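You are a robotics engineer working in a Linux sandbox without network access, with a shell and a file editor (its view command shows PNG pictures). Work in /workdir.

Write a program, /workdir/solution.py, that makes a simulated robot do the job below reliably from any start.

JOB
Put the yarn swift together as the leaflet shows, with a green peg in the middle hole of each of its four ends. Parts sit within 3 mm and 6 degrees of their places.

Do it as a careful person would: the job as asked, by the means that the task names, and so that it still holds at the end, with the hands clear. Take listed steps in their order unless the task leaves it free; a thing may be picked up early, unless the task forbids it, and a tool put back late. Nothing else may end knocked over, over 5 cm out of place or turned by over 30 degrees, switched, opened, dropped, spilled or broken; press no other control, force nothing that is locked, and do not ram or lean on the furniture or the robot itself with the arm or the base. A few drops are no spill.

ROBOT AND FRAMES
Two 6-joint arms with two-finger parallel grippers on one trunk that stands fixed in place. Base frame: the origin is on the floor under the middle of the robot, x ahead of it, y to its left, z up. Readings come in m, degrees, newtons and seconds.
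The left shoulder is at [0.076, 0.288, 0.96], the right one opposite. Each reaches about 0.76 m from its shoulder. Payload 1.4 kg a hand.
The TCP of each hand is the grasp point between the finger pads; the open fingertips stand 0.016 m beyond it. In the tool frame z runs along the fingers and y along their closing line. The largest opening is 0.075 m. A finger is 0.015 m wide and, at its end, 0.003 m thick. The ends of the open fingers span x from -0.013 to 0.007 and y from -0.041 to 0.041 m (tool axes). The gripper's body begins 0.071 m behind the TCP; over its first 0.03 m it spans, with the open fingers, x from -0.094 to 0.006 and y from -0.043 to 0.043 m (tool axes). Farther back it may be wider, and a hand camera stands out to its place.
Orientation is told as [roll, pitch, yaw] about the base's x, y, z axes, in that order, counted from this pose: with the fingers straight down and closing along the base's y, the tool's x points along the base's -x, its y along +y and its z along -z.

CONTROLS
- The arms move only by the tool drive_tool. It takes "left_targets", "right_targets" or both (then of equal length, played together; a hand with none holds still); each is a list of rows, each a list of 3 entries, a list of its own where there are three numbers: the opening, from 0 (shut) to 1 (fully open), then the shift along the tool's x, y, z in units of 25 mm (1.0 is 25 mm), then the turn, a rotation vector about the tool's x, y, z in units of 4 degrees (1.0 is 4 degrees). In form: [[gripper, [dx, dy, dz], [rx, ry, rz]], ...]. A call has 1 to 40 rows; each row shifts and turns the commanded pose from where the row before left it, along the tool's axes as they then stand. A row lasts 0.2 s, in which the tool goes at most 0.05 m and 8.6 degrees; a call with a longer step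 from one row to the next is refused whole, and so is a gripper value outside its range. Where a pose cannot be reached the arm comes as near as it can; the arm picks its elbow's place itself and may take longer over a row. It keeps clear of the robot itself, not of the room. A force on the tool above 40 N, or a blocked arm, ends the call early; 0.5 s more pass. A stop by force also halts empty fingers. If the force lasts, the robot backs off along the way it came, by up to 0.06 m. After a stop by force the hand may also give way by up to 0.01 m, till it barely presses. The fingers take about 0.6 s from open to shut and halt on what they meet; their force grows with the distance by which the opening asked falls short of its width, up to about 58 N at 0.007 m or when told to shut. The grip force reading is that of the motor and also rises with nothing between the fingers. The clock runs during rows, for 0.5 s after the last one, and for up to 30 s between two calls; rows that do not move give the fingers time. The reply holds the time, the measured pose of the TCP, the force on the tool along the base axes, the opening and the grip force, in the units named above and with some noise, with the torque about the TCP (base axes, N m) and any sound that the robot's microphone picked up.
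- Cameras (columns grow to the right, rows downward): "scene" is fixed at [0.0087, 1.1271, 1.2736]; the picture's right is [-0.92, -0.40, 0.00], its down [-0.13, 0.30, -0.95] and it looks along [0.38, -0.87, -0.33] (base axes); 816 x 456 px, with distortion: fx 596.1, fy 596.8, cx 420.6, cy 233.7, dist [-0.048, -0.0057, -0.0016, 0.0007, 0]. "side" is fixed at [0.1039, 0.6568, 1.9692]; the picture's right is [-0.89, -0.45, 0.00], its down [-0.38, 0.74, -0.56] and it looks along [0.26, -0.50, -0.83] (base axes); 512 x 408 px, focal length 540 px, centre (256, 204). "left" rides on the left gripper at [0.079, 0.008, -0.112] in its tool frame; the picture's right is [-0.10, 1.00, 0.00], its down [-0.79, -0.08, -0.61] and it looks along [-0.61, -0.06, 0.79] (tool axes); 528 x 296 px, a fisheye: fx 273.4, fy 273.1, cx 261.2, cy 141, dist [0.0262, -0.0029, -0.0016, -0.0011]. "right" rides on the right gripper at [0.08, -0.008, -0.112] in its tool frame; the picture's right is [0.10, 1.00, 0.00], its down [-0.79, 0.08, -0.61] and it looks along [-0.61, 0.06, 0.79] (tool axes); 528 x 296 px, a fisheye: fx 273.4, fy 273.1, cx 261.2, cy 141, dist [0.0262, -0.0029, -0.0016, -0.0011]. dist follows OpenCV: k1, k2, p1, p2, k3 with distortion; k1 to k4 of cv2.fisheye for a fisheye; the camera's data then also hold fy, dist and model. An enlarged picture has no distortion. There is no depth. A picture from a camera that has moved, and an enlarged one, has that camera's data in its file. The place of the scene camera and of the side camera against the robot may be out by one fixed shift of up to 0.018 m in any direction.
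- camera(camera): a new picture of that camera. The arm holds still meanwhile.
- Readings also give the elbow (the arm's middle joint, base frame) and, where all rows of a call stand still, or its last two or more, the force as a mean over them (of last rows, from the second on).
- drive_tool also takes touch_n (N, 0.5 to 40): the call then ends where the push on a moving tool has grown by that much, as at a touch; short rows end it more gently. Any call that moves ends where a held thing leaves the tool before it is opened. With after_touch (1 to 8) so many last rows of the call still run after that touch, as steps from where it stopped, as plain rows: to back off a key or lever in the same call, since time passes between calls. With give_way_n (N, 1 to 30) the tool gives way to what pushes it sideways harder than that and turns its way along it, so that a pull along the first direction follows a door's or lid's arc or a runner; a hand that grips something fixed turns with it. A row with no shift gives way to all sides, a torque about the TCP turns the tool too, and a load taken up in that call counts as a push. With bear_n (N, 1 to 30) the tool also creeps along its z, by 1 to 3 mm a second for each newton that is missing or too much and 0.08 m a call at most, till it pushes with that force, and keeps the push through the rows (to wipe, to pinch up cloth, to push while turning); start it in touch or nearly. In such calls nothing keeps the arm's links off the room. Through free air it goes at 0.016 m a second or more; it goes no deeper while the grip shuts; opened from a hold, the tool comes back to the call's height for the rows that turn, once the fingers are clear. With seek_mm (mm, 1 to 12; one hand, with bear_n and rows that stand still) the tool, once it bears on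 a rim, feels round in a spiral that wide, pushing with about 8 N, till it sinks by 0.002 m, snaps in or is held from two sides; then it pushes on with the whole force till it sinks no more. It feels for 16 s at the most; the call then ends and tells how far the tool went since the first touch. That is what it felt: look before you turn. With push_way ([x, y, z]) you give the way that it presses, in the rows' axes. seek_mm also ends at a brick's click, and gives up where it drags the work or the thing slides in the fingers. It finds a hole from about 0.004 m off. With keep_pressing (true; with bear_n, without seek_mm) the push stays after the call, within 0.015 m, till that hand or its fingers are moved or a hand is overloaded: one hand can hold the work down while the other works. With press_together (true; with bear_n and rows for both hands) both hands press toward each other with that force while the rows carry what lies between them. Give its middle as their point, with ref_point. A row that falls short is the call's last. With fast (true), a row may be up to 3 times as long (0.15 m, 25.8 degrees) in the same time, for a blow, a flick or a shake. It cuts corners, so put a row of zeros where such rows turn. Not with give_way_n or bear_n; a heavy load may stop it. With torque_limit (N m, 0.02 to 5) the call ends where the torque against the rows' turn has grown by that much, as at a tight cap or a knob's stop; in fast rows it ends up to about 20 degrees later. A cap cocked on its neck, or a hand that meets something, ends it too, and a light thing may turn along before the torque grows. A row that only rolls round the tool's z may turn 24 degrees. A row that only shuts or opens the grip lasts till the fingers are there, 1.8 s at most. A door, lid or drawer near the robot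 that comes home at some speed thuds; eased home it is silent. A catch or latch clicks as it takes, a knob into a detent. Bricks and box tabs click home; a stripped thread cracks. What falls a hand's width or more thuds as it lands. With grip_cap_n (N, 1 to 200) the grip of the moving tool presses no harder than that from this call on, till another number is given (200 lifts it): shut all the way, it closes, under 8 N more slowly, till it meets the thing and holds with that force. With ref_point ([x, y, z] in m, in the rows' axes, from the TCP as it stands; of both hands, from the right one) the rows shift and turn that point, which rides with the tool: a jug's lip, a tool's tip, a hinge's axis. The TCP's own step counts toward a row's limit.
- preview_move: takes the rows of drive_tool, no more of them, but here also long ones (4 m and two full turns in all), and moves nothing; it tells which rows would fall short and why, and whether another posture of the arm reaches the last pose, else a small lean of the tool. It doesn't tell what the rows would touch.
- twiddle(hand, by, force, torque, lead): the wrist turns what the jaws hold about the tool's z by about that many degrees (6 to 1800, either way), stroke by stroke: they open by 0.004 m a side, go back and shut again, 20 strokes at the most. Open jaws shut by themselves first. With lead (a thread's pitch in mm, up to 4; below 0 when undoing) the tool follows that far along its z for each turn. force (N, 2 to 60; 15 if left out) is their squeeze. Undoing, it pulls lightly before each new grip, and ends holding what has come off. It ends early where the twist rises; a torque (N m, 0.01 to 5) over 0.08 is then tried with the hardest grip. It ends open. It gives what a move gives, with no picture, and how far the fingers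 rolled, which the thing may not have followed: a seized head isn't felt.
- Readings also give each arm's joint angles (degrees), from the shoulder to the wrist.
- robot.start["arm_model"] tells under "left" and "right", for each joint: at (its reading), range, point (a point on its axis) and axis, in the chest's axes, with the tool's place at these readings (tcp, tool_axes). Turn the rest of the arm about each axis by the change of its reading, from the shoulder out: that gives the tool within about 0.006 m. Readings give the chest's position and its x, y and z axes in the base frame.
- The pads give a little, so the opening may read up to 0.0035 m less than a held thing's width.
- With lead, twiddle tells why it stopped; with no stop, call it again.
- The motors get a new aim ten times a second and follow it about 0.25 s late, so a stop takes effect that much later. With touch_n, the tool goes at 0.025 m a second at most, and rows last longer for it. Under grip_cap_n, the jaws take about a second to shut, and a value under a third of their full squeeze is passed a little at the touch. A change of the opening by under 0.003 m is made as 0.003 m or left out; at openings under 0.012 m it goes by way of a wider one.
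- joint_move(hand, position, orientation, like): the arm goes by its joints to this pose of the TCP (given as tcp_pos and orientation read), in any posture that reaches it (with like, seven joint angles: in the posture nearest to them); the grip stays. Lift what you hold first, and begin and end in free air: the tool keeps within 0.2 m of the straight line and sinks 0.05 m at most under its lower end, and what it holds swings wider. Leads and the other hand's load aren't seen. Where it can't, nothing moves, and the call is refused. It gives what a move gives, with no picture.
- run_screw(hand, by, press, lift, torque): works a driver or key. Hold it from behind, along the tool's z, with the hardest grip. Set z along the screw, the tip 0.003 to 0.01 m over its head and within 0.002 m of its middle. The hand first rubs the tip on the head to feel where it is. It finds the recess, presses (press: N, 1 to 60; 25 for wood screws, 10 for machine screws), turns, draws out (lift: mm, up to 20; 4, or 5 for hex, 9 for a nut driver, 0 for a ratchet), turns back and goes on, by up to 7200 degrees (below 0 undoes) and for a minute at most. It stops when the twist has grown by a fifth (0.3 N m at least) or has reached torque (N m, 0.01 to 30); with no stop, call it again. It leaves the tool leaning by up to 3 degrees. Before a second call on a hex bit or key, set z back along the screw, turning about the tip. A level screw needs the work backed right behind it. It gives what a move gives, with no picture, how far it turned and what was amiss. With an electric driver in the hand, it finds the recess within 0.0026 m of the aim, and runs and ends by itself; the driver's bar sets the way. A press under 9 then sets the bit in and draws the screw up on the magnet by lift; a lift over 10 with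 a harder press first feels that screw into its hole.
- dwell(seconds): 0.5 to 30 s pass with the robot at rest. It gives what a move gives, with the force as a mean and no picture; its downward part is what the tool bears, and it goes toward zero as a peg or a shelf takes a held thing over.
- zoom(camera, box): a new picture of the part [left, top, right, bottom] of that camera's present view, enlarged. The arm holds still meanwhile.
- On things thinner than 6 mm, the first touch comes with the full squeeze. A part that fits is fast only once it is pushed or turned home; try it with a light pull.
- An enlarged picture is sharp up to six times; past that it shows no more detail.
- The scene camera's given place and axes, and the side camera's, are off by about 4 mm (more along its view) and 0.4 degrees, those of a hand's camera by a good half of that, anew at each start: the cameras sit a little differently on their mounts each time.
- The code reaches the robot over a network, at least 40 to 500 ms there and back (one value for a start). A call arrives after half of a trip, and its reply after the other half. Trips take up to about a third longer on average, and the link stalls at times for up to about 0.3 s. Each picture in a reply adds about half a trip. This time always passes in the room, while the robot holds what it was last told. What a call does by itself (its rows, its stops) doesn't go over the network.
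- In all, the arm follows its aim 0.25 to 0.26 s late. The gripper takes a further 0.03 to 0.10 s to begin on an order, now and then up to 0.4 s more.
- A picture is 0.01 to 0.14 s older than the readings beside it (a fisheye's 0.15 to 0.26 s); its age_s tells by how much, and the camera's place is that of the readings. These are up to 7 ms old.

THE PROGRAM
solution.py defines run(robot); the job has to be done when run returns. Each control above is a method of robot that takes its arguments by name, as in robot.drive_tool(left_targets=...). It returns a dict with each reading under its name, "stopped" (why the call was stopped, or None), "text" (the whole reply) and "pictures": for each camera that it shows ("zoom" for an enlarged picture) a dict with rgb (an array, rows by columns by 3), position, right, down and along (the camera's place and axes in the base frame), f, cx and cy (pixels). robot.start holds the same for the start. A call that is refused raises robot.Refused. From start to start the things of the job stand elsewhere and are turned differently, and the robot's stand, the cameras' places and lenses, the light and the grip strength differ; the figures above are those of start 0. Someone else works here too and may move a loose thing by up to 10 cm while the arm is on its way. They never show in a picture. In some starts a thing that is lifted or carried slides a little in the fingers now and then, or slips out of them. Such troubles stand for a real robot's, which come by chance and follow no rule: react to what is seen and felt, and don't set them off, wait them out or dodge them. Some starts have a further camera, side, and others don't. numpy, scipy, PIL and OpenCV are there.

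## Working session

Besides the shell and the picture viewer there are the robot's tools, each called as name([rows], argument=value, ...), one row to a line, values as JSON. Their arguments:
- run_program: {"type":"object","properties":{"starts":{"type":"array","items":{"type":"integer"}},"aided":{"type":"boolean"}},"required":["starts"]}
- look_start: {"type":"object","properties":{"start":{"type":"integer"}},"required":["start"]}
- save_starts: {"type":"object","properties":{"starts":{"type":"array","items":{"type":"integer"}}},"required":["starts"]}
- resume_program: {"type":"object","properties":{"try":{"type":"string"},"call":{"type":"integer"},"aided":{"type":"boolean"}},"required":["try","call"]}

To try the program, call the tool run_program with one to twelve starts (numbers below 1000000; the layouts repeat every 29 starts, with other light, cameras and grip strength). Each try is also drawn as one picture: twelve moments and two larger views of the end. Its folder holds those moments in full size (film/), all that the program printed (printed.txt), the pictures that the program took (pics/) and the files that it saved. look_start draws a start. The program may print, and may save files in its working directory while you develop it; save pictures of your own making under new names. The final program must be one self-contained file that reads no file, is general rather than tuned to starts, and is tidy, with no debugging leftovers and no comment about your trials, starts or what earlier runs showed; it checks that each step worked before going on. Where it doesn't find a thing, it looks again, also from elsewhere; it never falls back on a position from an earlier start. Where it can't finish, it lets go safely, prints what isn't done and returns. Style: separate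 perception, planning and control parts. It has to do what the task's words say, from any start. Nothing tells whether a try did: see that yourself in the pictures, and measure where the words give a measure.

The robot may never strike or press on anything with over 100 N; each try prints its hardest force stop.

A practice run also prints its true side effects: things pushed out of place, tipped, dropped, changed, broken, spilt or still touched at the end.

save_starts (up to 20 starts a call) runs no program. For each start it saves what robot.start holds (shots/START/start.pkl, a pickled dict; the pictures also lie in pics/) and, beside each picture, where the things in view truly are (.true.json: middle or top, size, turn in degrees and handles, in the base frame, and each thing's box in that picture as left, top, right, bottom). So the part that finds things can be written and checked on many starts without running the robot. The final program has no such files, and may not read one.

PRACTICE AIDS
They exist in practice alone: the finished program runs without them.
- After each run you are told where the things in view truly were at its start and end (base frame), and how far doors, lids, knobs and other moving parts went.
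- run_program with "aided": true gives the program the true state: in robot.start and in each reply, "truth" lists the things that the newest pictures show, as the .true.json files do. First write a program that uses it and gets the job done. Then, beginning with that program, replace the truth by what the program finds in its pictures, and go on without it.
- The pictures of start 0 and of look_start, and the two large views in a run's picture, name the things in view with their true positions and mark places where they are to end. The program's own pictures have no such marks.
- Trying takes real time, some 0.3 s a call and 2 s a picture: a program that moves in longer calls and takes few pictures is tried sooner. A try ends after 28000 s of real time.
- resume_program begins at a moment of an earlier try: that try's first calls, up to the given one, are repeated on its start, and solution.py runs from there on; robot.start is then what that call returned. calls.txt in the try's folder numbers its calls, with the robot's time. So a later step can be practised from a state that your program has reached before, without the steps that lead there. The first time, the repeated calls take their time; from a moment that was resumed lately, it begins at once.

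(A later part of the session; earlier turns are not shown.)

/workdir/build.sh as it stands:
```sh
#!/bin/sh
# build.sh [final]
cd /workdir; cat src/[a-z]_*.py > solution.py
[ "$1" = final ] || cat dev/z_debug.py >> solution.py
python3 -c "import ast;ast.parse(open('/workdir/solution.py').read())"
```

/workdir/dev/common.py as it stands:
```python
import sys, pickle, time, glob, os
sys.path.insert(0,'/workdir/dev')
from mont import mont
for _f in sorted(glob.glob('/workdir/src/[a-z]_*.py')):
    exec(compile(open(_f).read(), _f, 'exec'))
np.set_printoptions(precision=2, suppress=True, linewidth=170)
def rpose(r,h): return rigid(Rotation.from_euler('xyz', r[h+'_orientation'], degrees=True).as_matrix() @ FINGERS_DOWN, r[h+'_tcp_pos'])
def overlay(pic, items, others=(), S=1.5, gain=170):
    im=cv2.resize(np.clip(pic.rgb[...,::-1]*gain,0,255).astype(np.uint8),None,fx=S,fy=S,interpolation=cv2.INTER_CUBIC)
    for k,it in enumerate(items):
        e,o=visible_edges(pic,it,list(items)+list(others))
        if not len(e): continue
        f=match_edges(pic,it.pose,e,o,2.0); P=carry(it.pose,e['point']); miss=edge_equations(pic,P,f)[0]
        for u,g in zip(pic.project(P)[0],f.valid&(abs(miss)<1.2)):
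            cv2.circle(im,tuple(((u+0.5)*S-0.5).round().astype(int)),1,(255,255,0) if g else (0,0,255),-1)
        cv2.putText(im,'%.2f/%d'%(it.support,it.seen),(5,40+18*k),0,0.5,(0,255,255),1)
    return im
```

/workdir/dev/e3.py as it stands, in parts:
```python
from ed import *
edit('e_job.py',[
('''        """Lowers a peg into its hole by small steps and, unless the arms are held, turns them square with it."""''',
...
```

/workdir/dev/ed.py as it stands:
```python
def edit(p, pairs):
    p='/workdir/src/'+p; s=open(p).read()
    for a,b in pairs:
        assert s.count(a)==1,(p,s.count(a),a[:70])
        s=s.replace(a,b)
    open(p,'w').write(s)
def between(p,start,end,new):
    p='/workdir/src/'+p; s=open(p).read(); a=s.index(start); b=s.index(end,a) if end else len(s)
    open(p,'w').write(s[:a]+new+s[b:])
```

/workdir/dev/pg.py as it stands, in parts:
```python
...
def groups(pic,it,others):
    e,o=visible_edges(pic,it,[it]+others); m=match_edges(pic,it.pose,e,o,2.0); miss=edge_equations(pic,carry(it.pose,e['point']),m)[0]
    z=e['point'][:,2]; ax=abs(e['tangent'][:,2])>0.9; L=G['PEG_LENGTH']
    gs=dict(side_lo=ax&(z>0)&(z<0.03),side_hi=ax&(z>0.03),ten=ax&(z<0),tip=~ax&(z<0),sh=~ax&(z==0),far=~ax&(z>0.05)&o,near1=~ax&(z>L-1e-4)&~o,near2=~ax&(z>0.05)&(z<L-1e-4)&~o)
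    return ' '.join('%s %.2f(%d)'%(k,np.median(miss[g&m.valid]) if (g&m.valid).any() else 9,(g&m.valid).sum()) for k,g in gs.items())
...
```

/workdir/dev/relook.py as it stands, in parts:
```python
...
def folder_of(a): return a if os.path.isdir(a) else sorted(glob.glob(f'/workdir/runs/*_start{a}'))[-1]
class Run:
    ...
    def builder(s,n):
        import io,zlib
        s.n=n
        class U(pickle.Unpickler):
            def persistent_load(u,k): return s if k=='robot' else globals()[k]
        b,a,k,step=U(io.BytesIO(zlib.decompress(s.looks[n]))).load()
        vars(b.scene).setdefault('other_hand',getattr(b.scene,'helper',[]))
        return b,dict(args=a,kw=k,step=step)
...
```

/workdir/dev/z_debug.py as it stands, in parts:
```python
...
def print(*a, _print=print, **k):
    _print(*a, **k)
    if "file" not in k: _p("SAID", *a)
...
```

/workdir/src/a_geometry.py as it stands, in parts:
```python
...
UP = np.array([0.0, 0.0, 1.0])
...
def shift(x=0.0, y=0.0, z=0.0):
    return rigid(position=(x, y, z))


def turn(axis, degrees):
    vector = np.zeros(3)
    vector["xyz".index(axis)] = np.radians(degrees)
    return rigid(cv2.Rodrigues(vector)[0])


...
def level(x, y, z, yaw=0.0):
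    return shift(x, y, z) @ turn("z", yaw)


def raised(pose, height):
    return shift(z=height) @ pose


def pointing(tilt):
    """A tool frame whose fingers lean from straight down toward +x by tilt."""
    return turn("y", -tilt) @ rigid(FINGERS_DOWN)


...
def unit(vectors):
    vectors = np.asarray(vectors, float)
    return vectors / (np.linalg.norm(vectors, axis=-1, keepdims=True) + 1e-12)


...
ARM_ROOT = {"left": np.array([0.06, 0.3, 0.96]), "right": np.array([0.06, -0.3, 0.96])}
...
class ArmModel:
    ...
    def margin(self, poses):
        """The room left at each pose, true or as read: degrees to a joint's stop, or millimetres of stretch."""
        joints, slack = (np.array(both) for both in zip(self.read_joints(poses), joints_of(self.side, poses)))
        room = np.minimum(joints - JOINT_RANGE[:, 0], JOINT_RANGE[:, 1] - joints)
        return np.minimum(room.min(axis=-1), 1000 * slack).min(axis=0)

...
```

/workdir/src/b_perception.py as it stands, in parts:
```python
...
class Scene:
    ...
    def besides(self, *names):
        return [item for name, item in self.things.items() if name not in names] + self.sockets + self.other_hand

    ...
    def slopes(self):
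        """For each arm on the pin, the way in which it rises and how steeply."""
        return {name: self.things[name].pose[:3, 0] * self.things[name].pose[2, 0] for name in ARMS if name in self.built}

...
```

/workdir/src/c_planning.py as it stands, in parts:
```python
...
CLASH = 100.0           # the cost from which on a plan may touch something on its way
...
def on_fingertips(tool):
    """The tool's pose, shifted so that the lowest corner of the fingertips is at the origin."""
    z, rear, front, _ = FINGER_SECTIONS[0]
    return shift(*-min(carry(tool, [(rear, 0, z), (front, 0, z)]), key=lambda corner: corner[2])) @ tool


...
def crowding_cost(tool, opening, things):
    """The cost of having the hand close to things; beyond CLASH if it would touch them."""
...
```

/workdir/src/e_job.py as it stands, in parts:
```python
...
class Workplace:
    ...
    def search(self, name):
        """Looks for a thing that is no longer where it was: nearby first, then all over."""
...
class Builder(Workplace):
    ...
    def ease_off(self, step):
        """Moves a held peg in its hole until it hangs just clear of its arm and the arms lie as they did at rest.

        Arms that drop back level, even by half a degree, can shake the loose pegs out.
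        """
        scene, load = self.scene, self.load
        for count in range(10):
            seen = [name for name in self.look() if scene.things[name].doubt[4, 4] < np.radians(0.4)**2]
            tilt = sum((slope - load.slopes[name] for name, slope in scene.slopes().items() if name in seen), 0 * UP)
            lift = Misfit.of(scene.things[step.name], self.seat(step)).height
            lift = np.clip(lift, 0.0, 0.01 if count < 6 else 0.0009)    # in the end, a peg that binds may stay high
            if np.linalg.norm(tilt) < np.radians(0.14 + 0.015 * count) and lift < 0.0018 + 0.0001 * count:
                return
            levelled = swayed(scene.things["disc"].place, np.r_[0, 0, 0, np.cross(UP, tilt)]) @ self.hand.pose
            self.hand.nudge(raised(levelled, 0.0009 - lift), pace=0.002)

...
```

```bash
cd /workdir; grep -n "STEP\|TAKE\|SAID\|END" runs/046_start60/trace.txt | cut -c1-150 | tail -22; awk '/#2[0-9][0-9] /' runs/046_start60/trace.txt | cut -c1-170 | sed -n 1,60p
```

```text
9:STEP base #12 seat [0.541 0.050 0.748] yaw 13 errors [-0.2 -0.2 0.1 2.2 2.3 -1.9][9 -2 -4] [0.2 0.1 -0.2 -6.7 0.1 -2.0][-28 -6 3]
10:STEP cross foot #12 seat [0.541 0.050 0.749] yaw 103 errors [-0.2 -0.2 0.1 2.2 2.3 -1.9][9 -2 -4] [0.2 0.1 -0.2 -6.7 0.1 -2.0][-28 -6 3]
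11:TAKE cross foot #12 t=29.2 left tilt 25 x-48 spins 0 180 cost 2 at [0.489 0.336 0.763]
64:STEP disc #65 seat [0.549 0.042 0.764] yaw 13 errors [-0.5 -0.2 0.1 2.3 2.7 -1.2][8 -5 -4] [0.1 0.2 -0.0 -7.0 0.3 -1.7][-27 -5 4]
69:TAKE disc #68 t=109.0 right tilt 22 x-6 spins 0 45 cost 9 at [0.571 -0.177 0.752]
87:TAKE disc #88 t=144.9 left tilt 28 x-8 spins 270 315 cost 22 at [0.381 0.009 0.746]
134:STEP lower arm #138 seat [0.552 0.043 0.779] yaw 14 errors [-0.3 -0.2 0.3 2.3 2.9 -1.2][10 -5 -4] [-0.1 0.5 -0.0 -7.3 0.8 -1.3][-26 -4 5]
135:TAKE lower arm #138 t=231.1 left tilt 25 x-48 spins 0 0 cost 2 at [0.486 0.419 0.763]
164:STEP upper arm #167 seat [0.554 0.043 0.780] yaw 104 errors [-0.2 -0.1 0.3 2.3 2.8 -1.4][10 -5 -3] [-0.2 0.5 -0.1 -7.3 0.8 -1.4][-27 -4 4]
165:TAKE upper arm #167 t=268.0 left tilt 25 x-48 spins 0 180 cost 5 at [0.484 0.499 0.763]
195:STEP first peg #197 seat [0.452 0.016 0.789] yaw 14 errors [-0.2 -0.3 0.6 2.1 2.8 -1.3][9 -6 -3] [-0.1 0.5 -0.1 -7.3 0.8 -1.4][-26 -4 4]
196:TAKE first peg #197 t=310.6 right tilt 28 x0 spins 15 15 cost 2 at [0.503 -0.125 0.764]
240:STEP fourth peg #243 seat [0.530 0.146 0.788] yaw 104 errors [-0.3 -0.3 0.6 2.1 2.8 -1.3][9 -6 -3] [-0.0 0.5 -0.1 -7.3 0.7 -1.5][-26 -4 4]
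241:TAKE fourth peg #243 t=379.6 left tilt 28 x0 spins 300 240 cost 8 at [0.404 -0.129 0.764]
425:STEP third peg #432 seat [0.576 -0.060 0.790] yaw 103 errors [-0.3 -0.3 0.6 2.2 2.8 -1.4][11 -5 -2] [0.0 0.5 0.0 -7.4 0.7 -1.6][-27 -4 4]
426:TAKE third peg #432 t=619.4 right tilt 42 x0 spins 30 285 cost 8 at [0.501 -0.228 0.764]
471:STEP second peg #482 seat [0.659 0.068 0.789] yaw 12 errors [-0.3 -0.3 0.6 2.3 2.9 -1.4][11 -6 -3] [0.1 0.3 0.2 -7.4 0.6 -1.6][-26 -4 5]
472:TAKE second peg #482 t=701.3 left tilt 42 x0 spins 300 330 cost 188 at [0.401 -0.230 0.764]
521:SAID The yarn swift is together.
522:END real 1567s cpu 128s calls 537
  #201 r p199 p394 ft75 ba88 W[2 2] grasp[-3.0 6.9 103.6][-0.2 1.0 -0.3]
  #203 r p196 p387 ft91 ba90 W[2 2] grasp[1.5 2.6 64.0][-0.6 -0.3 0.2]
  #205 r p194 p398 p499 W[2 1] grasp[2.6 -1.0 3.6][-0.3 -0.5 -0.0]
  #207 r p195 p398 p499 W[2 1] grasp[-0.3 -0.1 -0.8][0.0 -0.1 0.1]
  #210 r p195 p399 p499 ft90 ba85 W[2 2] h9.5 m[12.2 -154.6] l0.7 t0.0 above9.5
  #213 r p195 ft78 lo99 up99 ba61 W[2 3] h37.2 m[0.0 -2.4] l0.8 t0.0 above37.5
  #214 r p199 ft85 lo99 up97 W[2 2] h37.0 m[0.2 -2.3] l0.9 t0.0 above37.4
  #216 r p192 ft89 lo99 up98 W[2 3] h22.9 m[-0.7 -2.4] l0.8 t0.0 above23.1
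  #218 r p186 ft88 lo99 up95 W[1 4] h17.8 m[-0.8 -1.1] l0.7 t0.0 above17.9
  #220 r p189 ft90 lo99 up98 W[2 4] h19.3 m[0.5 0.1] l0.3 t0.0 above19.4
  #222 r p191 ft85 lo99 up98 W[1 4] h17.2 m[0.8 1.9] l0.3 t0.0 above16.7
  #224 r p189 ft86 lo99 up95 ba62 W[3 2] h18.8 m[-1.7 0.9] l0.5 t0.0 above18.9
  #226 r p186 ft79 lo99 up95 ba55 W[3 2] h18.1 m[0.2 -0.2] l0.3 t0.0 above18.1
  #228 r p186 ft85 lo99 up97 W[2 2] h16.6 m[0.5 -0.0] l0.4 t0.0 above16.4
  #230 r p183 ft88 lo99 up98 W[3 1] h15.6 m[-0.2 0.1] l0.4 t0.0 above15.4
  #232 r p187 ft88 lo98 up98 W[2 2] h13.6 m[-0.4 -0.2] l0.1 t0.0 above13.4
  #234 r p192 ft88 lo99 up96 W[2 2] h8.4 m[-0.2 -0.0] l0.1 t0.0 above8.4
  #236 r p196 ft89 lo99 up98 W[1 3] h6.7 m[0.0 0.1] l0.1 t0.0 above6.7
  #238 r p199 ft83 lo99 up96 ba68 W[1 3] h3.9 m[0.0 0.2] l0.2 t0.0 above4.1
  #240 r p199 ft88 lo99 up95 ba99 W[1 3] h0.4 m[-0.3 0.1] l0.6 t0.0 above-0.2
  #243 r p193 ft88 lo86 up98 ba58 W[2 4] h0.9 m[-0.4 -0.2] l0.4 t0.0
STEP fourth peg #243 seat [0.530 0.146 0.788] yaw 104 errors [-0.3 -0.3 0.6 2.1 2.8 -1.3][9 -6 -3] [-0.0 0.5 -0.1 -7.3 0.7 -1.5][-26 -4 4]
TAKE fourth peg #243 t=379.6 left tilt 28 x0 spins 300 240 cost 8 at [0.404 -0.129 0.764]
  #247 l p299 p388 p499 ft59 up99 W[2 1] grasp[-2.4 0.8 102.1][0.2 -0.2 0.1]
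  #249 l p299 p397 p499 ft90 up99 W[2 1] grasp[-0.3 -0.6 61.7][0.1 0.2 -0.3]
  #251 l p499 W[2 1] grasp[0.5 0.1 -1.8][-0.0 0.1 0.1]
  #254 l p299 p377 p490 up99 W[2 -1] h4.9 m[172.0 -246.0] l2.6 t0.0 above6.9 hand[3.2 -0.4 2.5][-0.7 -4.1 -0.2]
  #258 r p197 ft84 lo99 up97 ba65 W[3 -1] spin-1.3
  #260 r p199 ft99 lo99 up96 W[3 -0]
  #262 r p199 W[3 -2]
  #266 l p487 ft77 lo99 up97 ba86 W[1 1] h45.3 m[5.3 -2.8] l0.9 t0.0 above43.4 hand[3.6 -0.7 2.3][-0.8 -4.6 -0.2]
  #267 l p473 ft99 lo92 up62 ba96 W[3 1] h47.5 m[3.5 -1.5] l0.4 t0.0 above44.9 hand[3.4 -0.6 2.3][-0.3 -4.2 -0.1]
  #269 l p477 ft99 lo99 up95 ba74 W[2 2] h24.4 m[0.1 -3.0] l1.4 t0.0 above23.5 hand[3.3 -0.8 2.2][-0.8 -3.6 -0.2]
  #271 l p477 ft99 lo99 up97 ba75 W[2 2] h19.1 m[-1.0 0.1] l1.0 t0.0 above18.0 hand[3.3 -0.8 2.2][-0.9 -3.3 -0.2]
  #273 l p482 ft99 lo99 up96 ba74 W[2 1] h19.9 m[1.3 0.6] l1.0 t0.0 above18.9 hand[3.4 -0.8 2.1][-0.7 -3.2 -0.2]
  #275 l p472 ft99 lo99 up98 ba74 W[2 2] h20.6 m[1.1 -0.7] l0.4 t0.0 above19.7 hand[3.4 -0.8 2.1][-0.9 -3.0 -0.2]
  #277 l p478 ft99 lo99 up96 ba74 W[1 0] h20.0 m[0.6 0.3] l1.0 t0.0 above18.9 hand[3.5 -0.9 2.0][-0.9 -2.8 -0.2]
  #279 l p482 ft99 lo99 up97 ba79 W[2 2] h19.7 m[-1.3 0.6] l1.2 t0.0 above18.8 hand[3.3 -0.8 2.1][-0.7 -2.4 -0.2]
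  #281 l p486 ft99 lo99 up96 ba72 W[2 2] h19.8 m[0.6 1.1] l1.1 t0.0 above18.8
  #283 l p478 ft99 lo99 up96 ba76 W[2 2] h20.3 m[1.8 0.0] l0.5 t0.0 above19.2
  #285 l p472 ft99 lo99 up97 ba76 W[2 1] h19.6 m[-0.2 0.5] l1.1 t0.0 above18.5
  #287 l p482 ft99 lo99 up97 ba71 W[1 1] h22.6 m[-2.7 1.2] l3.3 t0.0 above21.7
  #289 l p483 ft99 lo99 up97 ba78 W[1 1] h20.9 m[-0.2 0.1] l0.9 t0.0 above19.7
  #291 l p485 ft99 lo99 up98 ba78 W[2 2] h20.5 m[1.4 0.1] l0.9 t0.0 above19.3
  #293 l p489 ft99 lo99 up95 ba74 W[2 2] h19.7 m[0.9 0.2] l0.6 t0.0 above18.6
  #295 l p493 ft99 lo99 up98 ba74 W[1 -0] h19.8 m[0.7 1.7] l1.0 t0.0 above18.8
  #297 l p496 ft99 lo99 up97 ba75 W[2 2] h20.3 m[-0.7 0.1] l0.6 t0.0 above19.3
  #299 l p496 ft99 lo99 up98 ba78 W[1 -0] h19.4 m[1.1 0.6] l0.9 t0.0 above18.4
```

```bash
cd /workdir; cat dev/t79.py; python3 dev/t79.py 054; python3 dev/t79.py 055; awk '/#27[0-9] |#28[0-4] |#31[0-9] |#32[0-9] |#33[0-9] |#34[0-3] /{p=1} /#285 |#344 /{p=0} p' runs/055_start133/trace.txt | cut -c1-150 | head -70
```

```text
"""t79.py RUN... : ease_off: looks needed and last state"""
import sys,glob,re
for f in sorted(sum([glob.glob(f'/workdir/runs/{a}_start*') for a in sys.argv[1:]],[])):
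    out=[];on=False
    for l in open(f+'/trace.txt'):
        if '> ease_off' in l: on=True;n=0;last=''
        elif on and l.startswith('  #'):
            n+=1;last=l
        elif on and ('let_go' in l or 'SAID' in l):
            on=False; h=re.search(r' h(-?[\d.]+).* l([\d.]+) ',last); d=re.search(r'dt(\[.*?\])',last)
            out.append('%d:%s%s'%(n,'h%s l%s'%h.groups() if h else '?',d[1] if d else ''))
    print(f[-3:],' | '.join(out))
101 9:h0.4 l2.0[-0.12 -0.16] | 2:h1.7 l0.8[0.09 0.00] | 2:h0.8 l0.3[-0.10 0.07] | 1:h-0.1 l0.2[-0.11 0.01] | 1:h0.2 l0.3[-0.03 -0.03]
105 8:h3.0 l1.2[-0.01 -0.15] | 1:h0.4 l0.3[-0.02 -0.01] | 4:h0.5 l0.8[0.05 0.15] | 1:h-2.6 l5.8[0.00 0.04]
116 10:h0.3 l1.9[0.68 0.17] | 1:h0.2 l0.3[-0.02 -0.01] | 1:h-0.0 l0.7[0.06 0.05] | 1:h-1.0 l1.1[0.11 0.06]
117 10:h2.7 l2.0[0.28 -0.11] | 1:h0.1 l0.3[0.04 0.00] | 1:h0.6 l0.4[0.04 0.07] | 1:h-1.0 l2.9[0.02 0.05]
118 8:h0.5 l1.7[-0.00 0.04] | 2:h-0.4 l1.6[-0.03 0.11] | 1:h-0.1 l1.0[-0.02 -0.05] | 1:h0.4 l0.4[-0.02 0.02]
119 10:h2.8 l2.3[0.35 -0.13] | 1:h-0.0 l0.3[-0.02 -0.02] | 1:h1.3 l0.1[-0.02 -0.04] | 1:h1.0 l0.2[-0.05 0.01]
120 10:h1.3 l3.7[0.63 -0.07] | 4:h0.4 l1.0[0.10 0.02] | 1:h-0.1 l1.8[0.03 0.10] | 1:h0.1 l0.6[-0.01 -0.04]
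121 2:h0.6 l0.5[-0.04 -0.13] | 2:h0.7 l0.9[0.04 0.01] | 1:h0.4 l0.9[-0.05 0.05] | 2:h1.3 l0.3[0.04 0.01]
122 2:h0.8 l0.4[0.12 -0.10] | 1:h-0.8 l1.4[-0.02 0.06] | 1:h0.2 l0.3[-0.09 0.04] | 2:h0.5 l0.3[-0.08 0.12]
123 9:h2.6 l2.1[0.01 9.00] | 1:h0.6 l0.5[0.03 -0.05] | 2:h1.1 l0.5[0.09 0.02] | 2:h1.6 l0.4[0.04 0.02]
t87 1:h1.2 l0.4[0.06 0.02] | 3:h-0.1 l0.1[0.02 -0.14] | 1:h-0.3 l1.3[-0.11 -0.02] | 1:h1.6 l0.5[-0.06 -0.05]
t92 4:h0.2 l0.2[-0.07 -0.01] | 1:h0.1 l0.6[-0.00 -0.07] | 1:h-2.1 l5.0[-0.01 0.09] | 1:h0.6 l2.0[0.12 0.04]
124 1:h0.0 l1.2[-0.05 0.05] | 1:h0.0 l0.3[-0.10 -0.04] | 1:h0.6 l0.4[-0.07 0.07]
125 
126 1:h0.1 l0.8[-0.06 -0.06] | 4:h0.4 l2.2[0.00 -0.12] | 1:h0.9 l0.8[-0.00 -0.02] | 2:h1.5 l0.2[-0.01 0.00] | 1:h0.2 l0.6[-0.02 0.01] | 1:h0.0 l0.1[0.01 -0.00]
127 1:h0.6 l0.3[0.29 -0.13] | 4:h0.4 l1.2[0.08 0.14] | 1:h0.3 l0.3[-0.08 0.06]
128 4:h0.4 l1.5[0.10 0.09] | 2:h1.2 l1.3[0.05 0.13] | 1:h-0.2 l0.7[0.04 0.09]
129 1:h0.7 l0.8[0.06 -0.02] | 1:h-0.3 l2.3[0.00 0.12] | 3:h1.2 l0.3[0.00 0.07]
130 2:h0.8 l0.5[0.01 0.05] | 1:h0.0 l0.1[-0.07 0.07] | 1:h-0.2 l0.3[-0.02 0.06]
131 8:h0.9 l2.5[0.06 -0.09] | 1:h0.7 l0.2[-0.06 -0.30] | 1:h-0.3 l0.3[0.05 0.08]
132 1:h0.0 l0.2[-0.03 -0.03] | 1:h-0.1 l0.7[0.02 -0.06] | 1:h0.1 l0.2[-0.03 0.01]
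133 1:h0.0 l1.4[0.03 -0.05] | 8:h0.6 l2.1[-0.10 0.06]
134 1:h0.7 l0.7[0.01 -0.04] | 1:h0.7 l0.7[-0.03 0.04] | 4:h0.8 l0.5[-0.02 0.05]
145 1:h0.8 l0.5[0.10 0.03] | 2:h0.9 l0.8[0.09 0.08] | 2:h1.0 l0.2[-0.02 0.07]
  #272 l p197 p499 ft93 lo99 up98 W[4 -0] h0.0 m[0.5 -0.3] l1.4 t0.0 above-0.1 dt[0.03 -0.05] spin1.4
   > let_go
     jaw 40 -> 39.5
  #276 r p199 up98 W[4 -0] h0.5 m[-0.7 -0.2] l0.2 t0.0
STEP third peg #276 seat [0.502 -0.028 0.788] yaw -44 errors [0.4 -0.2 0.2 -0.7 0.3 1.9][-0 -0 1] [-0.1 0.1 -0.0 0.1 -1.2 3.0][3 3 2]
TAKE third peg #276 t=480.2 right tilt 28 x0 spins 15 75 cost 2 at [0.392 -0.247 0.764]
     jaw 40 -> 39.5
  #279 r p299 p399 W[2 -2] grasp[1.6 1.3 102.8][0.8 -0.4 -0.2]
     nudge err[-1.3 0.3 -0.1] lag[0.3 0.2 0.0] F[0 0 0] w39.5
  #281 r p293 p394 W[2 -2] grasp[-1.9 -0.2 62.5][0.0 0.2 0.2]
     nudge err[0.4 1.8 0.3] lag[1.9 0.1 0.3] F[0 0 1] w39.5
  #283 r p398 W[2 -2] grasp[0.9 0.4 -0.0][0.1 0.1 -0.0]
     jaw 0 -> 14.6
  #286 r p297 p399 W[2 -2] h12.7 m[-169.2 -178.2] l0.8 t0.0 above12.7 dt[9.00 9.00]
   > steady left tilt 20 spin 15
TAKE fourth peg #286 t=499.7 left tilt 20 x0 spins 15 15 cost 0 at [0.351 0.118 0.788]
     jaw 40 -> 39.5
  #289 l p198 p497 ft99 lo98 up98 ba93 W[2 -0]
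     nudge err[-0.6 -2.8 2.6] lag[1.4 -3.3 1.9] F[2 -1 0] w39.5
  #291 l p199 p499 ft92 lo99 up97 ba88 W[2 -0]
     nudge err[2.7 -0.6 -0.3] lag[2.7 -0.2 -0.8] F[0 -1 -0] w39.5
  #293 l p499 ft91 lo99 up99 ba77 W[3 0]
     nudge err[-0.2 -0.5 -0.6] lag[0.7 0.6 -0.4] F[0 0 -1] w39.5
  #295 l p499 ft91 lo99 up99 ba90 W[3 -0]
     jaw soft -> 14.6
  #298 l p199 p499 ft99 lo99 up99 W[3 -0] h0.4 m[-0.4 -0.1] l0.4 t0.0 above0.4 dt[-0.04 0.15] spin1.1
     nudge err[1.2 1.3 0.6] lag[0.5 0.6 1.1] F[1 0 0] w14.6
  #301 r p197 p399 lo99 up99 ba88 W[2 -0] h41.8 m[0.9 -0.2] l0.3 t0.0 above41.7 dt[-0.04 -0.14] spin1.4
   > plug_in
  #302 r p399 ft85 lo99 W[2 -0] h41.7 m[0.9 -0.1] l0.3 t0.0 above41.7 dt[-0.02 9.00] spin1.9
     nudge err[-1.0 -1.2 0.3] lag[-0.6 -0.4 0.6] F[2 2 -1] w14.3
  #304 r p391 lo99 W[3 -1] h23.1 m[-1.9 1.4] l0.3 t0.0 above23.1 dt[-0.04 9.00] spin1.7
     nudge err[-0.2 0.3 1.0] lag[0.6 0.7 0.2] F[0 1 0] w14.3
  #306 r p393 lo99 W[4 -2] h20.3 m[0.1 0.5] l0.3 t0.0 above20.2 dt[-0.10 9.00] spin1.8
     nudge err[-0.8 0.2 0.3] lag[0.8 0.7 -0.7] F[-0 -0 1] w14.3
  #308 r p398 lo99 W[3 -2] h16.2 m[-0.8 0.6] l0.1 t0.0 above16.0 dt[-0.15 9.00] spin1.8
     nudge err[-0.1 0.4 -0.7] lag[1.7 0.6 -0.9] F[-1 -1 -0] w14.3
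  #310 r p399 lo99 W[3 -2] h14.7 m[-0.1 0.2] l0.2 t0.0 above14.6 dt[-0.09 9.00] spin1.7
     nudge err[0.2 0.6 1.1] lag[2.0 0.6 -0.5] F[-0 -0 0] w14.3
  #312 r p398 lo98 W[3 -2] h13.0 m[0.2 0.2] l0.1 t0.0 above12.8 dt[-0.09 9.00] spin1.9
     nudge err[-0.3 -0.4 -3.9] lag[2.0 0.1 -1.7] F[-1 -0 -1] w14.3
  #314 r p399 lo99 W[4 -2] h6.2 m[-0.3 0.0] l0.4 t0.0 above6.0 dt[-0.11 9.00] spin1.6
     nudge err[0.9 0.3 2.8] lag[2.1 0.6 2.2] F[2 1 -0] w14.3
  #316 r p399 lo99 W[3 -2] h5.6 m[0.2 -0.2] l0.0 t0.0 above5.7 dt[0.05 9.00] spin1.7
     nudge err[0.1 -0.4 -1.4] lag[1.5 -0.2 -0.9] F[-0 -0 0] w14.3
  #318 r p398 lo99 W[4 -2] h2.0 m[0.3 -0.2] l0.2 t0.0 above1.7 dt[-0.12 9.00] spin1.8
   > let_go
     jaw 40 -> 40.3
   > ease_off
  #321 l p199 p499 ft99 lo99 up99 W[3 -1] h0.7 m[-0.1 -0.1] l0.7 t0.0 above0.8 dt[-0.03 0.21] spin1.4
     nudge err[0.6 0.6 -0.4] lag[0.6 1.8 -1.4] F[-1 0 -0] w14.6
  #323 l p199 p499 ft99 lo99 up99 W[3 -0] h0.8 m[-0.4 -0.0] l0.8 t0.0 above0.8 dt[-0.03 0.22] spin1.4
     nudge err[0.5 0.0 -0.2] lag[0.8 1.3 -1.1] F[0 -1 -1] w14.6
  #325 l p199 p499 ft99 lo99 up99 W[3 -0] h0.9 m[-0.5 -0.0] l0.8 t0.0 above0.9 dt[-0.04 0.25] spin1.4
     nudge err[0.8 0.3 0.4] lag[1.1 1.3 -0.9] F[1 0 -0] w14.6
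  #327 l p199 p499 ft99 lo97 up99 W[3 -0] h1.2 m[-0.3 -0.2] l1.3 t0.0 above1.3 dt[-0.07 0.27] spin1.3
     nudge err[0.1 -0.3 -0.2] lag[1.0 0.7 -1.2] F[-0 1 1] w14.6
  #329 l p199 p499 ft99 lo99 up99 W[3 -0] h1.0 m[-0.5 -0.3] l1.5 t0.0 above1.0 dt[-0.06 0.27] spin1.3
     nudge err[0.4 -0.1 -0.4] lag[1.2 1.0 -0.9] F[-0 0 -0] w14.6
  #331 l p199 p499 ft99 lo99 up99 W[3 -0] h0.5 m[-0.4 -0.2] l1.7 t0.0 above0.6 dt[-0.06 0.28] spin1.3
     nudge err[0.3 -0.4 -0.2] lag[1.3 1.0 -0.4] F[-1 1 -1] w14.6
  #333 l p199 p499 ft99 lo99 up99 W[3 -0] h0.6 m[-0.4 -0.2] l1.6 t0.0 above0.8 dt[-0.15 0.33] spin1.4
     nudge err[1.0 -0.1 -0.5] lag[1.5 1.2 -0.4] F[-1 1 0] w14.6
  #335 l p199 p499 ft99 lo99 up99 W[3 -0] h0.6 m[-0.4 -0.3] l2.1 t0.0 above0.7 dt[-0.10 0.06] spin1.1
   > let_go
     jaw 40 -> 39.5
  #339 r p192 W[5 8] spin1.1
  #342 r p399 W[-3 -3] h9.2 m[20.4 29.6] l3.5 t0.0 spin1.1
  #343 r p199 p396 ft91 lo98 up99 ba92 W[5 -1] h0.0 m[0.7 -0.4] l3.1 t0.0 spin2.5 SWIFT[0.424 0.074]y-139
STEP second peg #343 seat [0.351 0.150 0.789] yaw -46 errors [0.5 -0.1 0.2 -0.8 0.3 1.9][-0 -1 1] [-0.1 0.2 -0.1 0.1 -1.3 3.0][3 3 1]
```

```bash
cd /workdir; python3 - <<'EOF'
import glob,re
for f in sorted(glob.glob('/workdir/runs/05[45]_*/trace.txt')):
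    on=False; grip=None; prev=''
    for l in open(f):
        if 'jaw soft' in prev and l.startswith('  #'):
            d=re.search(r'dt(\[.*?\])',l); grip=d and d[1]
        prev=l
        if '> ease_off' in l: on=True;seq=[]
        elif on and l.startswith('  #'):
            h=re.search(r' h(-?[\d.]+).* l([\d.]+) ',l); d=re.search(r'dt(\[.*?\])',l); seq.append('%s/%s%s'%(*(h.groups() if h else '??'),d[1] if d else ''))
        elif on and ('let_go' in l or 'SAID' in l):
            on=False
            if len(seq)>1: print(f[14:17],f[-13:-10],'grip',grip,' '.join(seq[:5]))
EOF
```

```text
054 101 grip None 2.0/0.3[0.09 0.31] 1.1/0.4[0.05 0.50] 0.2/0.7[-0.00 0.54] 0.2/0.9[-0.03 0.39] 0.2/1.2[-0.16 0.22]
054 101 grip [0.01 -0.32] 0.4/1.1[0.03 -0.35] 1.7/0.8[0.09 0.00]
054 101 grip [0.01 -0.15] 0.0/0.4[-0.09 0.14] 0.8/0.3[-0.10 0.07]
054 105 grip None 3.7/0.8[0.55 0.13] 3.6/1.0[0.49 -0.12] 3.5/1.0[0.33 0.16] 3.4/1.1[0.43 0.00] 3.3/1.1[0.33 -0.13]
054 105 grip [0.05 0.06] 1.1/0.6[0.09 0.14] 0.3/0.7[0.35 0.05] 0.3/0.7[0.32 0.03] 0.5/0.8[0.05 0.15]
054 116 grip None -0.1/0.1[0.08 -0.17] 0.2/0.0[0.74 -0.19] 1.8/0.6[0.68 -0.28] 1.9/1.6[0.61 -0.29] 1.2/2.3[0.06 -0.24]
054 117 grip None 0.9/0.2[0.27 0.07] 0.3/0.1[0.23 0.07] 1.1/0.4[0.21 0.01] 2.0/0.4[0.20 -0.02] 2.1/0.4[0.23 -0.07]
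054 118 grip None 0.2/0.5[0.06 0.23] 0.4/0.4[0.03 0.27] 0.6/0.4[0.03 0.25] 0.4/0.5[-0.00 0.26] 1.3/0.8[0.01 0.30]
054 118 grip [0.00 -0.28] -2.8/3.5[-0.06 -0.29] -0.4/1.6[-0.03 0.11]
054 119 grip None 1.8/0.6[0.27 -0.08] 2.4/0.4[0.27 -0.17] 1.8/0.4[0.32 -0.11] 0.2/0.5[0.45 -0.16] 0.8/0.8[0.34 -0.12]
054 120 grip None -0.1/0.1[1.19 -0.26] 0.9/3.0[0.73 -0.19] 1.7/1.9[1.03 -0.21] 1.7/2.2[0.95 -0.12] 1.7/2.3[1.03 -0.27]
054 120 grip [0.09 -0.06] 0.2/0.9[0.06 -0.31] 0.3/1.2[0.07 -0.22] 3.0/1.1[0.10 0.03] 0.4/1.0[0.10 0.02]
054 121 grip None 0.1/0.4[-0.07 -0.22] 0.6/0.5[-0.04 -0.13]
054 121 grip [0.01 -0.18] 0.7/1.2[0.06 -0.17] 0.7/0.9[0.04 0.01]
054 121 grip [-0.00 0.03] 1.1/0.3[0.14 0.04] 1.3/0.3[0.04 0.01]
054 122 grip None 0.1/0.4[0.18 -0.04] 0.8/0.4[0.12 -0.10]
054 122 grip [-0.01 -0.26] 0.2/0.5[-0.08 -0.14] 0.5/0.3[-0.08 0.12]
054 123 grip None 1.0/0.3[-0.31 9.00] 1.3/0.1[-0.40 9.00] 1.8/0.3[-0.40 9.00] 1.8/0.4[-0.38 9.00] 1.2/1.5[-0.37 9.00]
054 123 grip [-0.11 0.02] 0.4/0.3[-0.22 0.04] 1.1/0.5[0.09 0.02]
054 123 grip [0.11 0.01] 0.3/0.1[0.16 0.05] 1.6/0.4[0.04 0.02]
054 t87 grip [0.06 -0.24] 0.5/0.5[-0.05 -0.31] -0.0/0.3[0.29 -0.29] -0.1/0.1[0.02 -0.14]
054 t92 grip None 1.9/0.5[-0.07 -0.11] 1.2/0.4[-0.08 -0.15] 1.1/0.4[-0.09 -0.15] 0.2/0.2[-0.07 -0.01]
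055 126 grip [0.01 0.17] 4.0/1.2[-1.78 0.15] 0.2/1.3[-0.48 0.51] 0.3/2.2[0.04 1.07] 0.4/2.2[0.00 -0.12]
055 126 grip [0.01 0.20] 0.1/0.2[-0.01 0.24] 1.5/0.2[-0.01 0.00]
055 127 grip [0.34 0.09] -0.3/0.8[0.36 0.17] 1.8/0.8[-0.28 0.10] 1.3/0.9[0.11 0.18] 0.4/1.2[0.08 0.14]
055 128 grip [0.07 -0.30] 0.8/0.5[0.11 -0.48] 1.4/0.2[0.12 0.11] 1.0/1.5[0.16 0.10] 0.4/1.5[0.10 0.09]
055 128 grip [0.06 0.10] 0.3/1.6[-0.03 0.18] 1.2/1.3[0.05 0.13]
055 129 grip [-0.02 -0.66] 0.3/0.4[-0.03 -0.46] 2.7/0.4[0.00 0.14] 1.2/0.3[0.00 0.07]
055 130 grip [0.01 -0.31] 0.4/0.8[0.02 -0.27] 0.8/0.5[0.01 0.05]
055 131 grip [0.02 -0.33] 0.0/0.5[0.07 -0.46] 1.1/1.0[0.13 -0.30] 1.6/1.2[0.11 -0.29] 2.8/1.8[0.16 -0.24] 2.2/1.7[0.18 -0.28]
055 133 grip [-0.04 0.15] 0.7/0.7[-0.03 0.21] 0.8/0.8[-0.03 0.22] 0.9/0.8[-0.04 0.25] 1.2/1.3[-0.07 0.27] 1.0/1.5[-0.06 0.27]
055 134 grip [0.03 -0.01] 2.4/0.3[-0.01 0.07] 2.5/0.3[0.00 0.05] 2.1/0.3[0.01 0.09] 0.8/0.5[-0.02 0.05]
055 145 grip [0.19 0.03] 0.9/0.9[0.17 0.13] 0.9/0.8[0.09 0.08]
055 145 grip [-0.04 -0.23] 0.2/0.3[-0.05 -0.21] 1.0/0.2[-0.02 0.07]
```

```bash
cd /workdir; python3 - <<'EOF'
import sys; sys.path.insert(0,'dev')
from ed import *
edit('e_job.py',[("""        scene, load = self.scene, self.load
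        for count in range(10):
            seen =""","""        scene, load, last = self.scene, self.load, np.inf
        for count in range(10):
            seen ="""),
("""            lift = np.clip(lift, 0.0, 0.01 if count < 6 else 0.0009)    # in the end, a peg that binds may stay high
            if np.linalg.norm(tilt) < np.radians(0.14 + 0.015 * count) and lift < 0.0018 + 0.0001 * count:
                return
""","""            if lift > 0.0006 and np.linalg.norm(tilt) < np.radians(0.45) and np.linalg.norm(tilt - last) < np.radians(0.08):
                load.slopes, tilt = scene.slopes(), 0 * UP      # the arms no longer follow the hand, so they are at rest
            lift, last = np.clip(lift, 0.0, 0.01 if count < 6 else 0.0009), tilt    # in the end, a peg that binds may stay high
            if np.linalg.norm(tilt) < np.radians(0.16 + 0.02 * count) and lift < 0.0018 + 0.0001 * count:
                return
""")])
EOF
grep -n "STEP disc" -A 95 runs/055_start127/trace.txt | cut -c1-140 | head -100; grep -c "> drag" runs/0[45]*/trace.txt | grep -v ":0"
```

```text
78:STEP disc #83 seat [0.494 -0.033 0.764] yaw -0 errors [0.2 0.3 -0.1 3.7 -1.6 -0.4][16 7 -3] [0.0 -0.0 -0.0 0.1 0.9 0.5][1 -5 1]
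79-   > lose disc [773.3 -390.7 746.0]
80-   > search disc
81-  #86 r p395 p497 di83
82-      di[0.773 -0.392 0.746]y0l0.1
83-   > drag disc [-40.0 20.7 -0.0][52.0]
84-     jaw 0 -> 0.0
85-  #89 r di88
86-     nudge err[0.1 0.4 0.4] lag[0.6 0.7 -1.1] F[-1 0 0] w0.0
87-  #91 r di81
88-     nudge err[0.7 -0.2 0.1] lag[0.6 0.5 -1.7] F[8 -2 -1] w0.0
89-  #93 r di77
90-     nudge err[-1.2 -0.1 -2.1] lag[-0.2 0.6 -1.7] F[1 -0 -1] w0.0
91-     nudge err[3.7 -0.6 8.2] lag[1.0 0.7 0.5] F[-6 2 3] w0.0
92-     nudge err[-0.6 -0.5 -0.4] lag[1.0 0.7 0.5] F[1 -1 -0] w0.0
93-     jaw 75 -> 74.9
94-   > lose disc [734.9 -370.4 746.1]
95-   > search disc
96-  #100 r p392 p488 di84
97-      di[0.768 -0.388 0.747]y-0l0.1
98-   > drag disc [-35.6 18.2 -0.0][52.0]
99-     jaw 0 -> 0.0
100-  #103 r di94
101-     nudge err[-0.3 -0.6 0.2] lag[-0.3 -0.9 -0.7] F[-1 1 0] w0.0
102-  #105 r di81
103-     nudge err[-1.5 -0.5 -1.9] lag[-0.2 -0.2 -1.4] F[-2 0 0] w0.0
104-  #107 r di77
105-     nudge err[-0.4 0.8 -1.3] lag[0.9 0.1 0.1] F[0 0 0] w0.0
106-     nudge err[3.0 -1.0 7.9] lag[1.3 -0.6 1.4] F[-2 0 1] w0.0
107-     nudge err[-0.7 -0.6 -1.5] lag[1.3 -0.6 1.4] F[2 -1 -0] w0.0
108-     jaw 75 -> 74.9
109-   > lose disc [734.1 -371.3 746.1]
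110-   > search disc
111-  #114 r p380 p491 di84
112-      di[0.761 -0.386 0.747]y0l0.1
113-   > drag disc [-27.3 29.2 -0.0][52.0]
114-     jaw 0 -> 0.0
115-  #117 r di88
116-     nudge err[0.1 -0.1 -1.3] lag[1.1 0.4 -0.9] F[-3 -0 1] w0.0
117-  #119 r di82
118-     nudge err[-0.5 0.4 -0.6] lag[0.8 0.5 -0.2] F[-1 1 1] w0.0
119-  #121 r di79
120-     nudge err[0.6 0.3 0.4] lag[1.1 0.1 0.2] F[2 0 0] w0.0
121-     nudge err[3.7 -1.5 7.9] lag[0.5 -0.1 -0.2] F[0 1 1] w0.0
122-     nudge err[-0.7 -1.2 -3.1] lag[0.5 -0.1 -0.2] F[1 -1 -1] w0.0
123-     jaw 75 -> 74.9
124-   > lose disc [734.7 -356.8 746.1]
125-   > search disc
126-  #128 r p390 p480 di81
127-      di[0.753 -0.379 0.747]y0l0.1
128-   > drag disc [-20.6 21.8 -0.0][52.0]
129-     jaw 0 -> 0.0
130-  #131 r di88
131-     nudge err[-0.1 -0.9 -1.4] lag[0.7 -0.5 -0.7] F[-2 0 1] w0.0
132-  #133 r di81
133-     nudge err[-0.3 1.0 0.6] lag[0.7 0.5 0.4] F[-2 0 1] w0.0
134-  #135 r di79
135-     nudge err[0.5 -0.6 -0.3] lag[0.9 0.1 -0.7] F[-0 0 1] w0.0
136-     nudge err[3.3 -0.5 7.9] lag[0.4 0.6 -0.4] F[-2 0 2] w0.0
137-     nudge err[3.9 -1.8 6.2] lag[0.4 0.6 -0.4] F[1 -1 -0] w0.0
138-     jaw 75 -> 74.9
139-   > lose disc [733.4 -356.3 746.2]
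140-   > search disc
141-  #142 r p381 p490 di83
142-      di[0.746 -0.372 0.747]y0l0.1
143-   > drag disc [-13.5 6.6 -0.0][48.0]
144-     jaw 0 -> 0.0
145-  #145 r di88
146-     nudge err[0.4 -0.9 1.3] lag[0.8 -0.1 -0.5] F[-1 0 1] w0.0
147-  #147 r di81
148-     nudge err[-1.6 0.9 -2.8] lag[0.1 0.9 -1.8] F[-1 -1 0] w0.0
149-  #149 r di85
150-     nudge err[0.1 -0.4 -1.1] lag[1.3 -0.1 0.6] F[1 -0 -0] w0.0
151-     nudge err[3.0 -1.6 8.1] lag[1.2 0.4 1.7] F[-1 1 1] w0.0
152-     nudge err[5.4 -2.0 8.3] lag[1.2 0.4 1.7] F[2 -0 -0] w0.0
153-     jaw 75 -> 74.9
154-   > lose disc [733.4 -364.2 746.1]
155-   > search disc
156-  #156 r p391 p494 di85
157-      di[0.743 -0.370 0.746]y0l0.1
158-   > drag disc [-8.2 18.2 -0.0][52.0]
159-     jaw 0 -> 0.0
160-  #159 r di88
161-     nudge err[0.4 0.4 0.2] lag[0.8 0.7 0.8] F[-4 0 2] w0.0
162-  #161 r di79
163-     nudge err[-0.7 0.5 -0.1] lag[0.2 0.3 -0.1] F[-2 0 1] w0.0
164-  #163 r di83
165-     nudge err[0.6 -0.1 -0.9] lag[0.7 -0.2 -0.4] F[-1 1 1] w0.0
166-     nudge err[3.2 -2.1 7.8] lag[0.1 -0.1 0.6] F[-5 1 3] w0.0
167-     nudge err[4.8 -4.0 8.9] lag[0.1 -0.1 0.6] F[2 -0 -0] w0.0
168-     jaw 75 -> 74.9
169-   > lose disc [736.7 -351.4 745.9]
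170-   > search disc
171-  #170 r p397 p492 di88
172-      di[0.742 -0.367 0.746]y0l0.0
173-TAKE disc #170 t=305.7 right tilt 47 x-11 spins 0 15 cost 57 at [0.742 -0.367 0.746]
runs/040_start34/trace.txt:3
runs/040_start40/trace.txt:3
runs/041_start34/trace.txt:1
runs/041_start40/trace.txt:1
runs/045_start63/trace.txt:3
runs/046_start69/trace.txt:1
runs/050_start92/trace.txt:1
runs/050_start98/trace.txt:2
runs/054_start121/trace.txt:1
runs/054_start92/trace.txt:1
runs/055_start127/trace.txt:6
```

```bash
cd /workdir; ./build.sh; cd dev; cat t83.py; cat > t90.py <<'EOF'
from relook import *
R=Run(folder_of('127')); b,L=R.builder(89); scene=b.scene; item=scene.things['disc']; things=scene.besides('disc'); arm=b.hands['right'].arm
print(item.place)
away=(item.place-ARM_ROOT['right'])*(1,1,0); bearing=np.degrees(np.arctan2(away[1],away[0]))
for off in (-0.012,0.0,0.028):
    out=[]
    for tilt in range(40,76,4):
        for spin in (-90,-75,-60,-45,45,60,75,90):
            tool=shift(*item.place)@shift(*off*unit(away))@level(0,0,0.006 if off<0.02 else -0.002,bearing)@on_fingertips(pointing(tilt)@turn('z',spin))
            c=crowding_cost(tool,0.0,things)
            if c<CLASH: out.append((round(float(arm.margin(raised(tool,0.02))),1),tilt,spin,round(c)))
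    print(off,sorted(out)[::-1][:8])
EOF
python3 t90.py; python3 t83.py 125 $(grep "STEP disc" ../runs/055_start125/trace.txt | head -1 | sed 's/.*#\([0-9]*\).*/\1/')
```

```text
from relook import *
R=Run(folder_of(sys.argv[1])); b,L=R.builder(-int(sys.argv[2])); step=L['step']; sc=b.scene; name=step.name
np.set_printoptions(precision=3,suppress=True,linewidth=200)
sc.settle(name); it=sc.things[name]; print(it.place,lean_of(it.pose),it.remoteness)
takes=ways_to_take(b.arms,it,sc.besides(name),fitting=False)
for t in takes:
    tool=it.pose@turn('z',t.spin)@t.grip.tool
    print(t.arm.side,'tilt %.0f'%lean_of(t.grip.tool),t.spin,'cost %.1f'%t.cost,'margin',[round(float(t.arm.margin(raised(tool,h))),1) for h in (0,0.03,0.05,0.062)],'crowd %.0f'%crowding_cost(tool,t.grip.opening,sc.besides(name)))
p=plan_transfer(takes,b.seats(step),sc.besides(name)); print(p and (p.arm.side,lean_of(p.grip.tool),p.spin,p.cost))
r=plan_relay(b.arms,sc,name,takes,b.seats(step)); print(r and (r[0][:3,3],r[1].arm.side,lean_of(r[1].grip.tool),r[1].cost))
[ 0.77 -0.39  0.75]
-0.012 [(31.8, 56, 75, 18), (31.8, 56, -75, 20), (29.8, 52, -90, 6), (29.2, 52, 90, 18), (26.2, 56, 60, 6), (26.2, 56, -60, 13), (21.5, 56, 45, 1), (21.4, 56, -45, 12)]
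0.0 [(24.3, 60, -60, 21), (19.9, 56, 75, 17), (19.9, 56, -75, 11), (17.9, 52, 90, 6), (17.9, 52, -90, 0), (14.3, 56, 60, 3), (14.3, 56, -60, 1), (9.5, 56, 45, 0)]
0.028 [(0.2, 60, -75, 22), (-2.2, 56, 90, 23), (-2.2, 56, -90, 8), (-8.5, 56, 75, 2), (-8.5, 56, -75, 0), (-10.5, 52, 90, 0), (-10.5, 52, -90, 0), (-14.0, 56, 60, 0)]
[ 0.621 -0.132  0.748] 7.7766964870710735 0.9533994813778227
left tilt 5 0.0 cost inf margin [-160.1, -162.7, -165.1, -166.8] crowd 128
left tilt 15 0.0 cost inf margin [-124.9, -127.5, -130.0, -131.8] crowd 127
left tilt 22 0.0 cost inf margin [-101.1, -103.6, -106.1, -107.8] crowd 125
left tilt 28 0.0 cost inf margin [-81.5, -83.8, -86.1, -87.8] crowd 124
left tilt 35 0.0 cost inf margin [-60.0, -61.8, -63.8, -65.4] crowd 123
left tilt 42 0.0 cost inf margin [-40.1, -41.2, -42.8, -44.1] crowd 121
left tilt 47 330 cost 279.3 margin [4.7, 5.1, 4.5, 3.7] crowd 224
right tilt 5 0.0 cost inf margin [-81.6, -84.6, -87.4, -89.4] crowd 128
right tilt 15 0.0 cost inf margin [-39.0, -42.2, -45.2, -47.3] crowd 127
right tilt 22 0.0 cost inf margin [-9.1, -12.2, -15.2, -17.4] crowd 125
right tilt 28 45 cost 64.9 margin [9.0, 5.8, 2.8, 0.6] crowd 17
right tilt 35 45 cost 30.1 margin [34.8, 32.0, 29.1, 27.0] crowd 18
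right tilt 42 60 cost 17.6 margin [36.4, 33.9, 31.2, 29.2] crowd 3
right tilt 47 60 cost 20.1 margin [48.5, 47.4, 45.0, 43.2] crowd 4
('right', np.float64(27.999999999999996), 45, np.float64(81.34500860427826))
(array([ 0.54 , -0.07 ,  0.746]), 'right', np.float64(42.0), np.float64(17.662036549793953))
```

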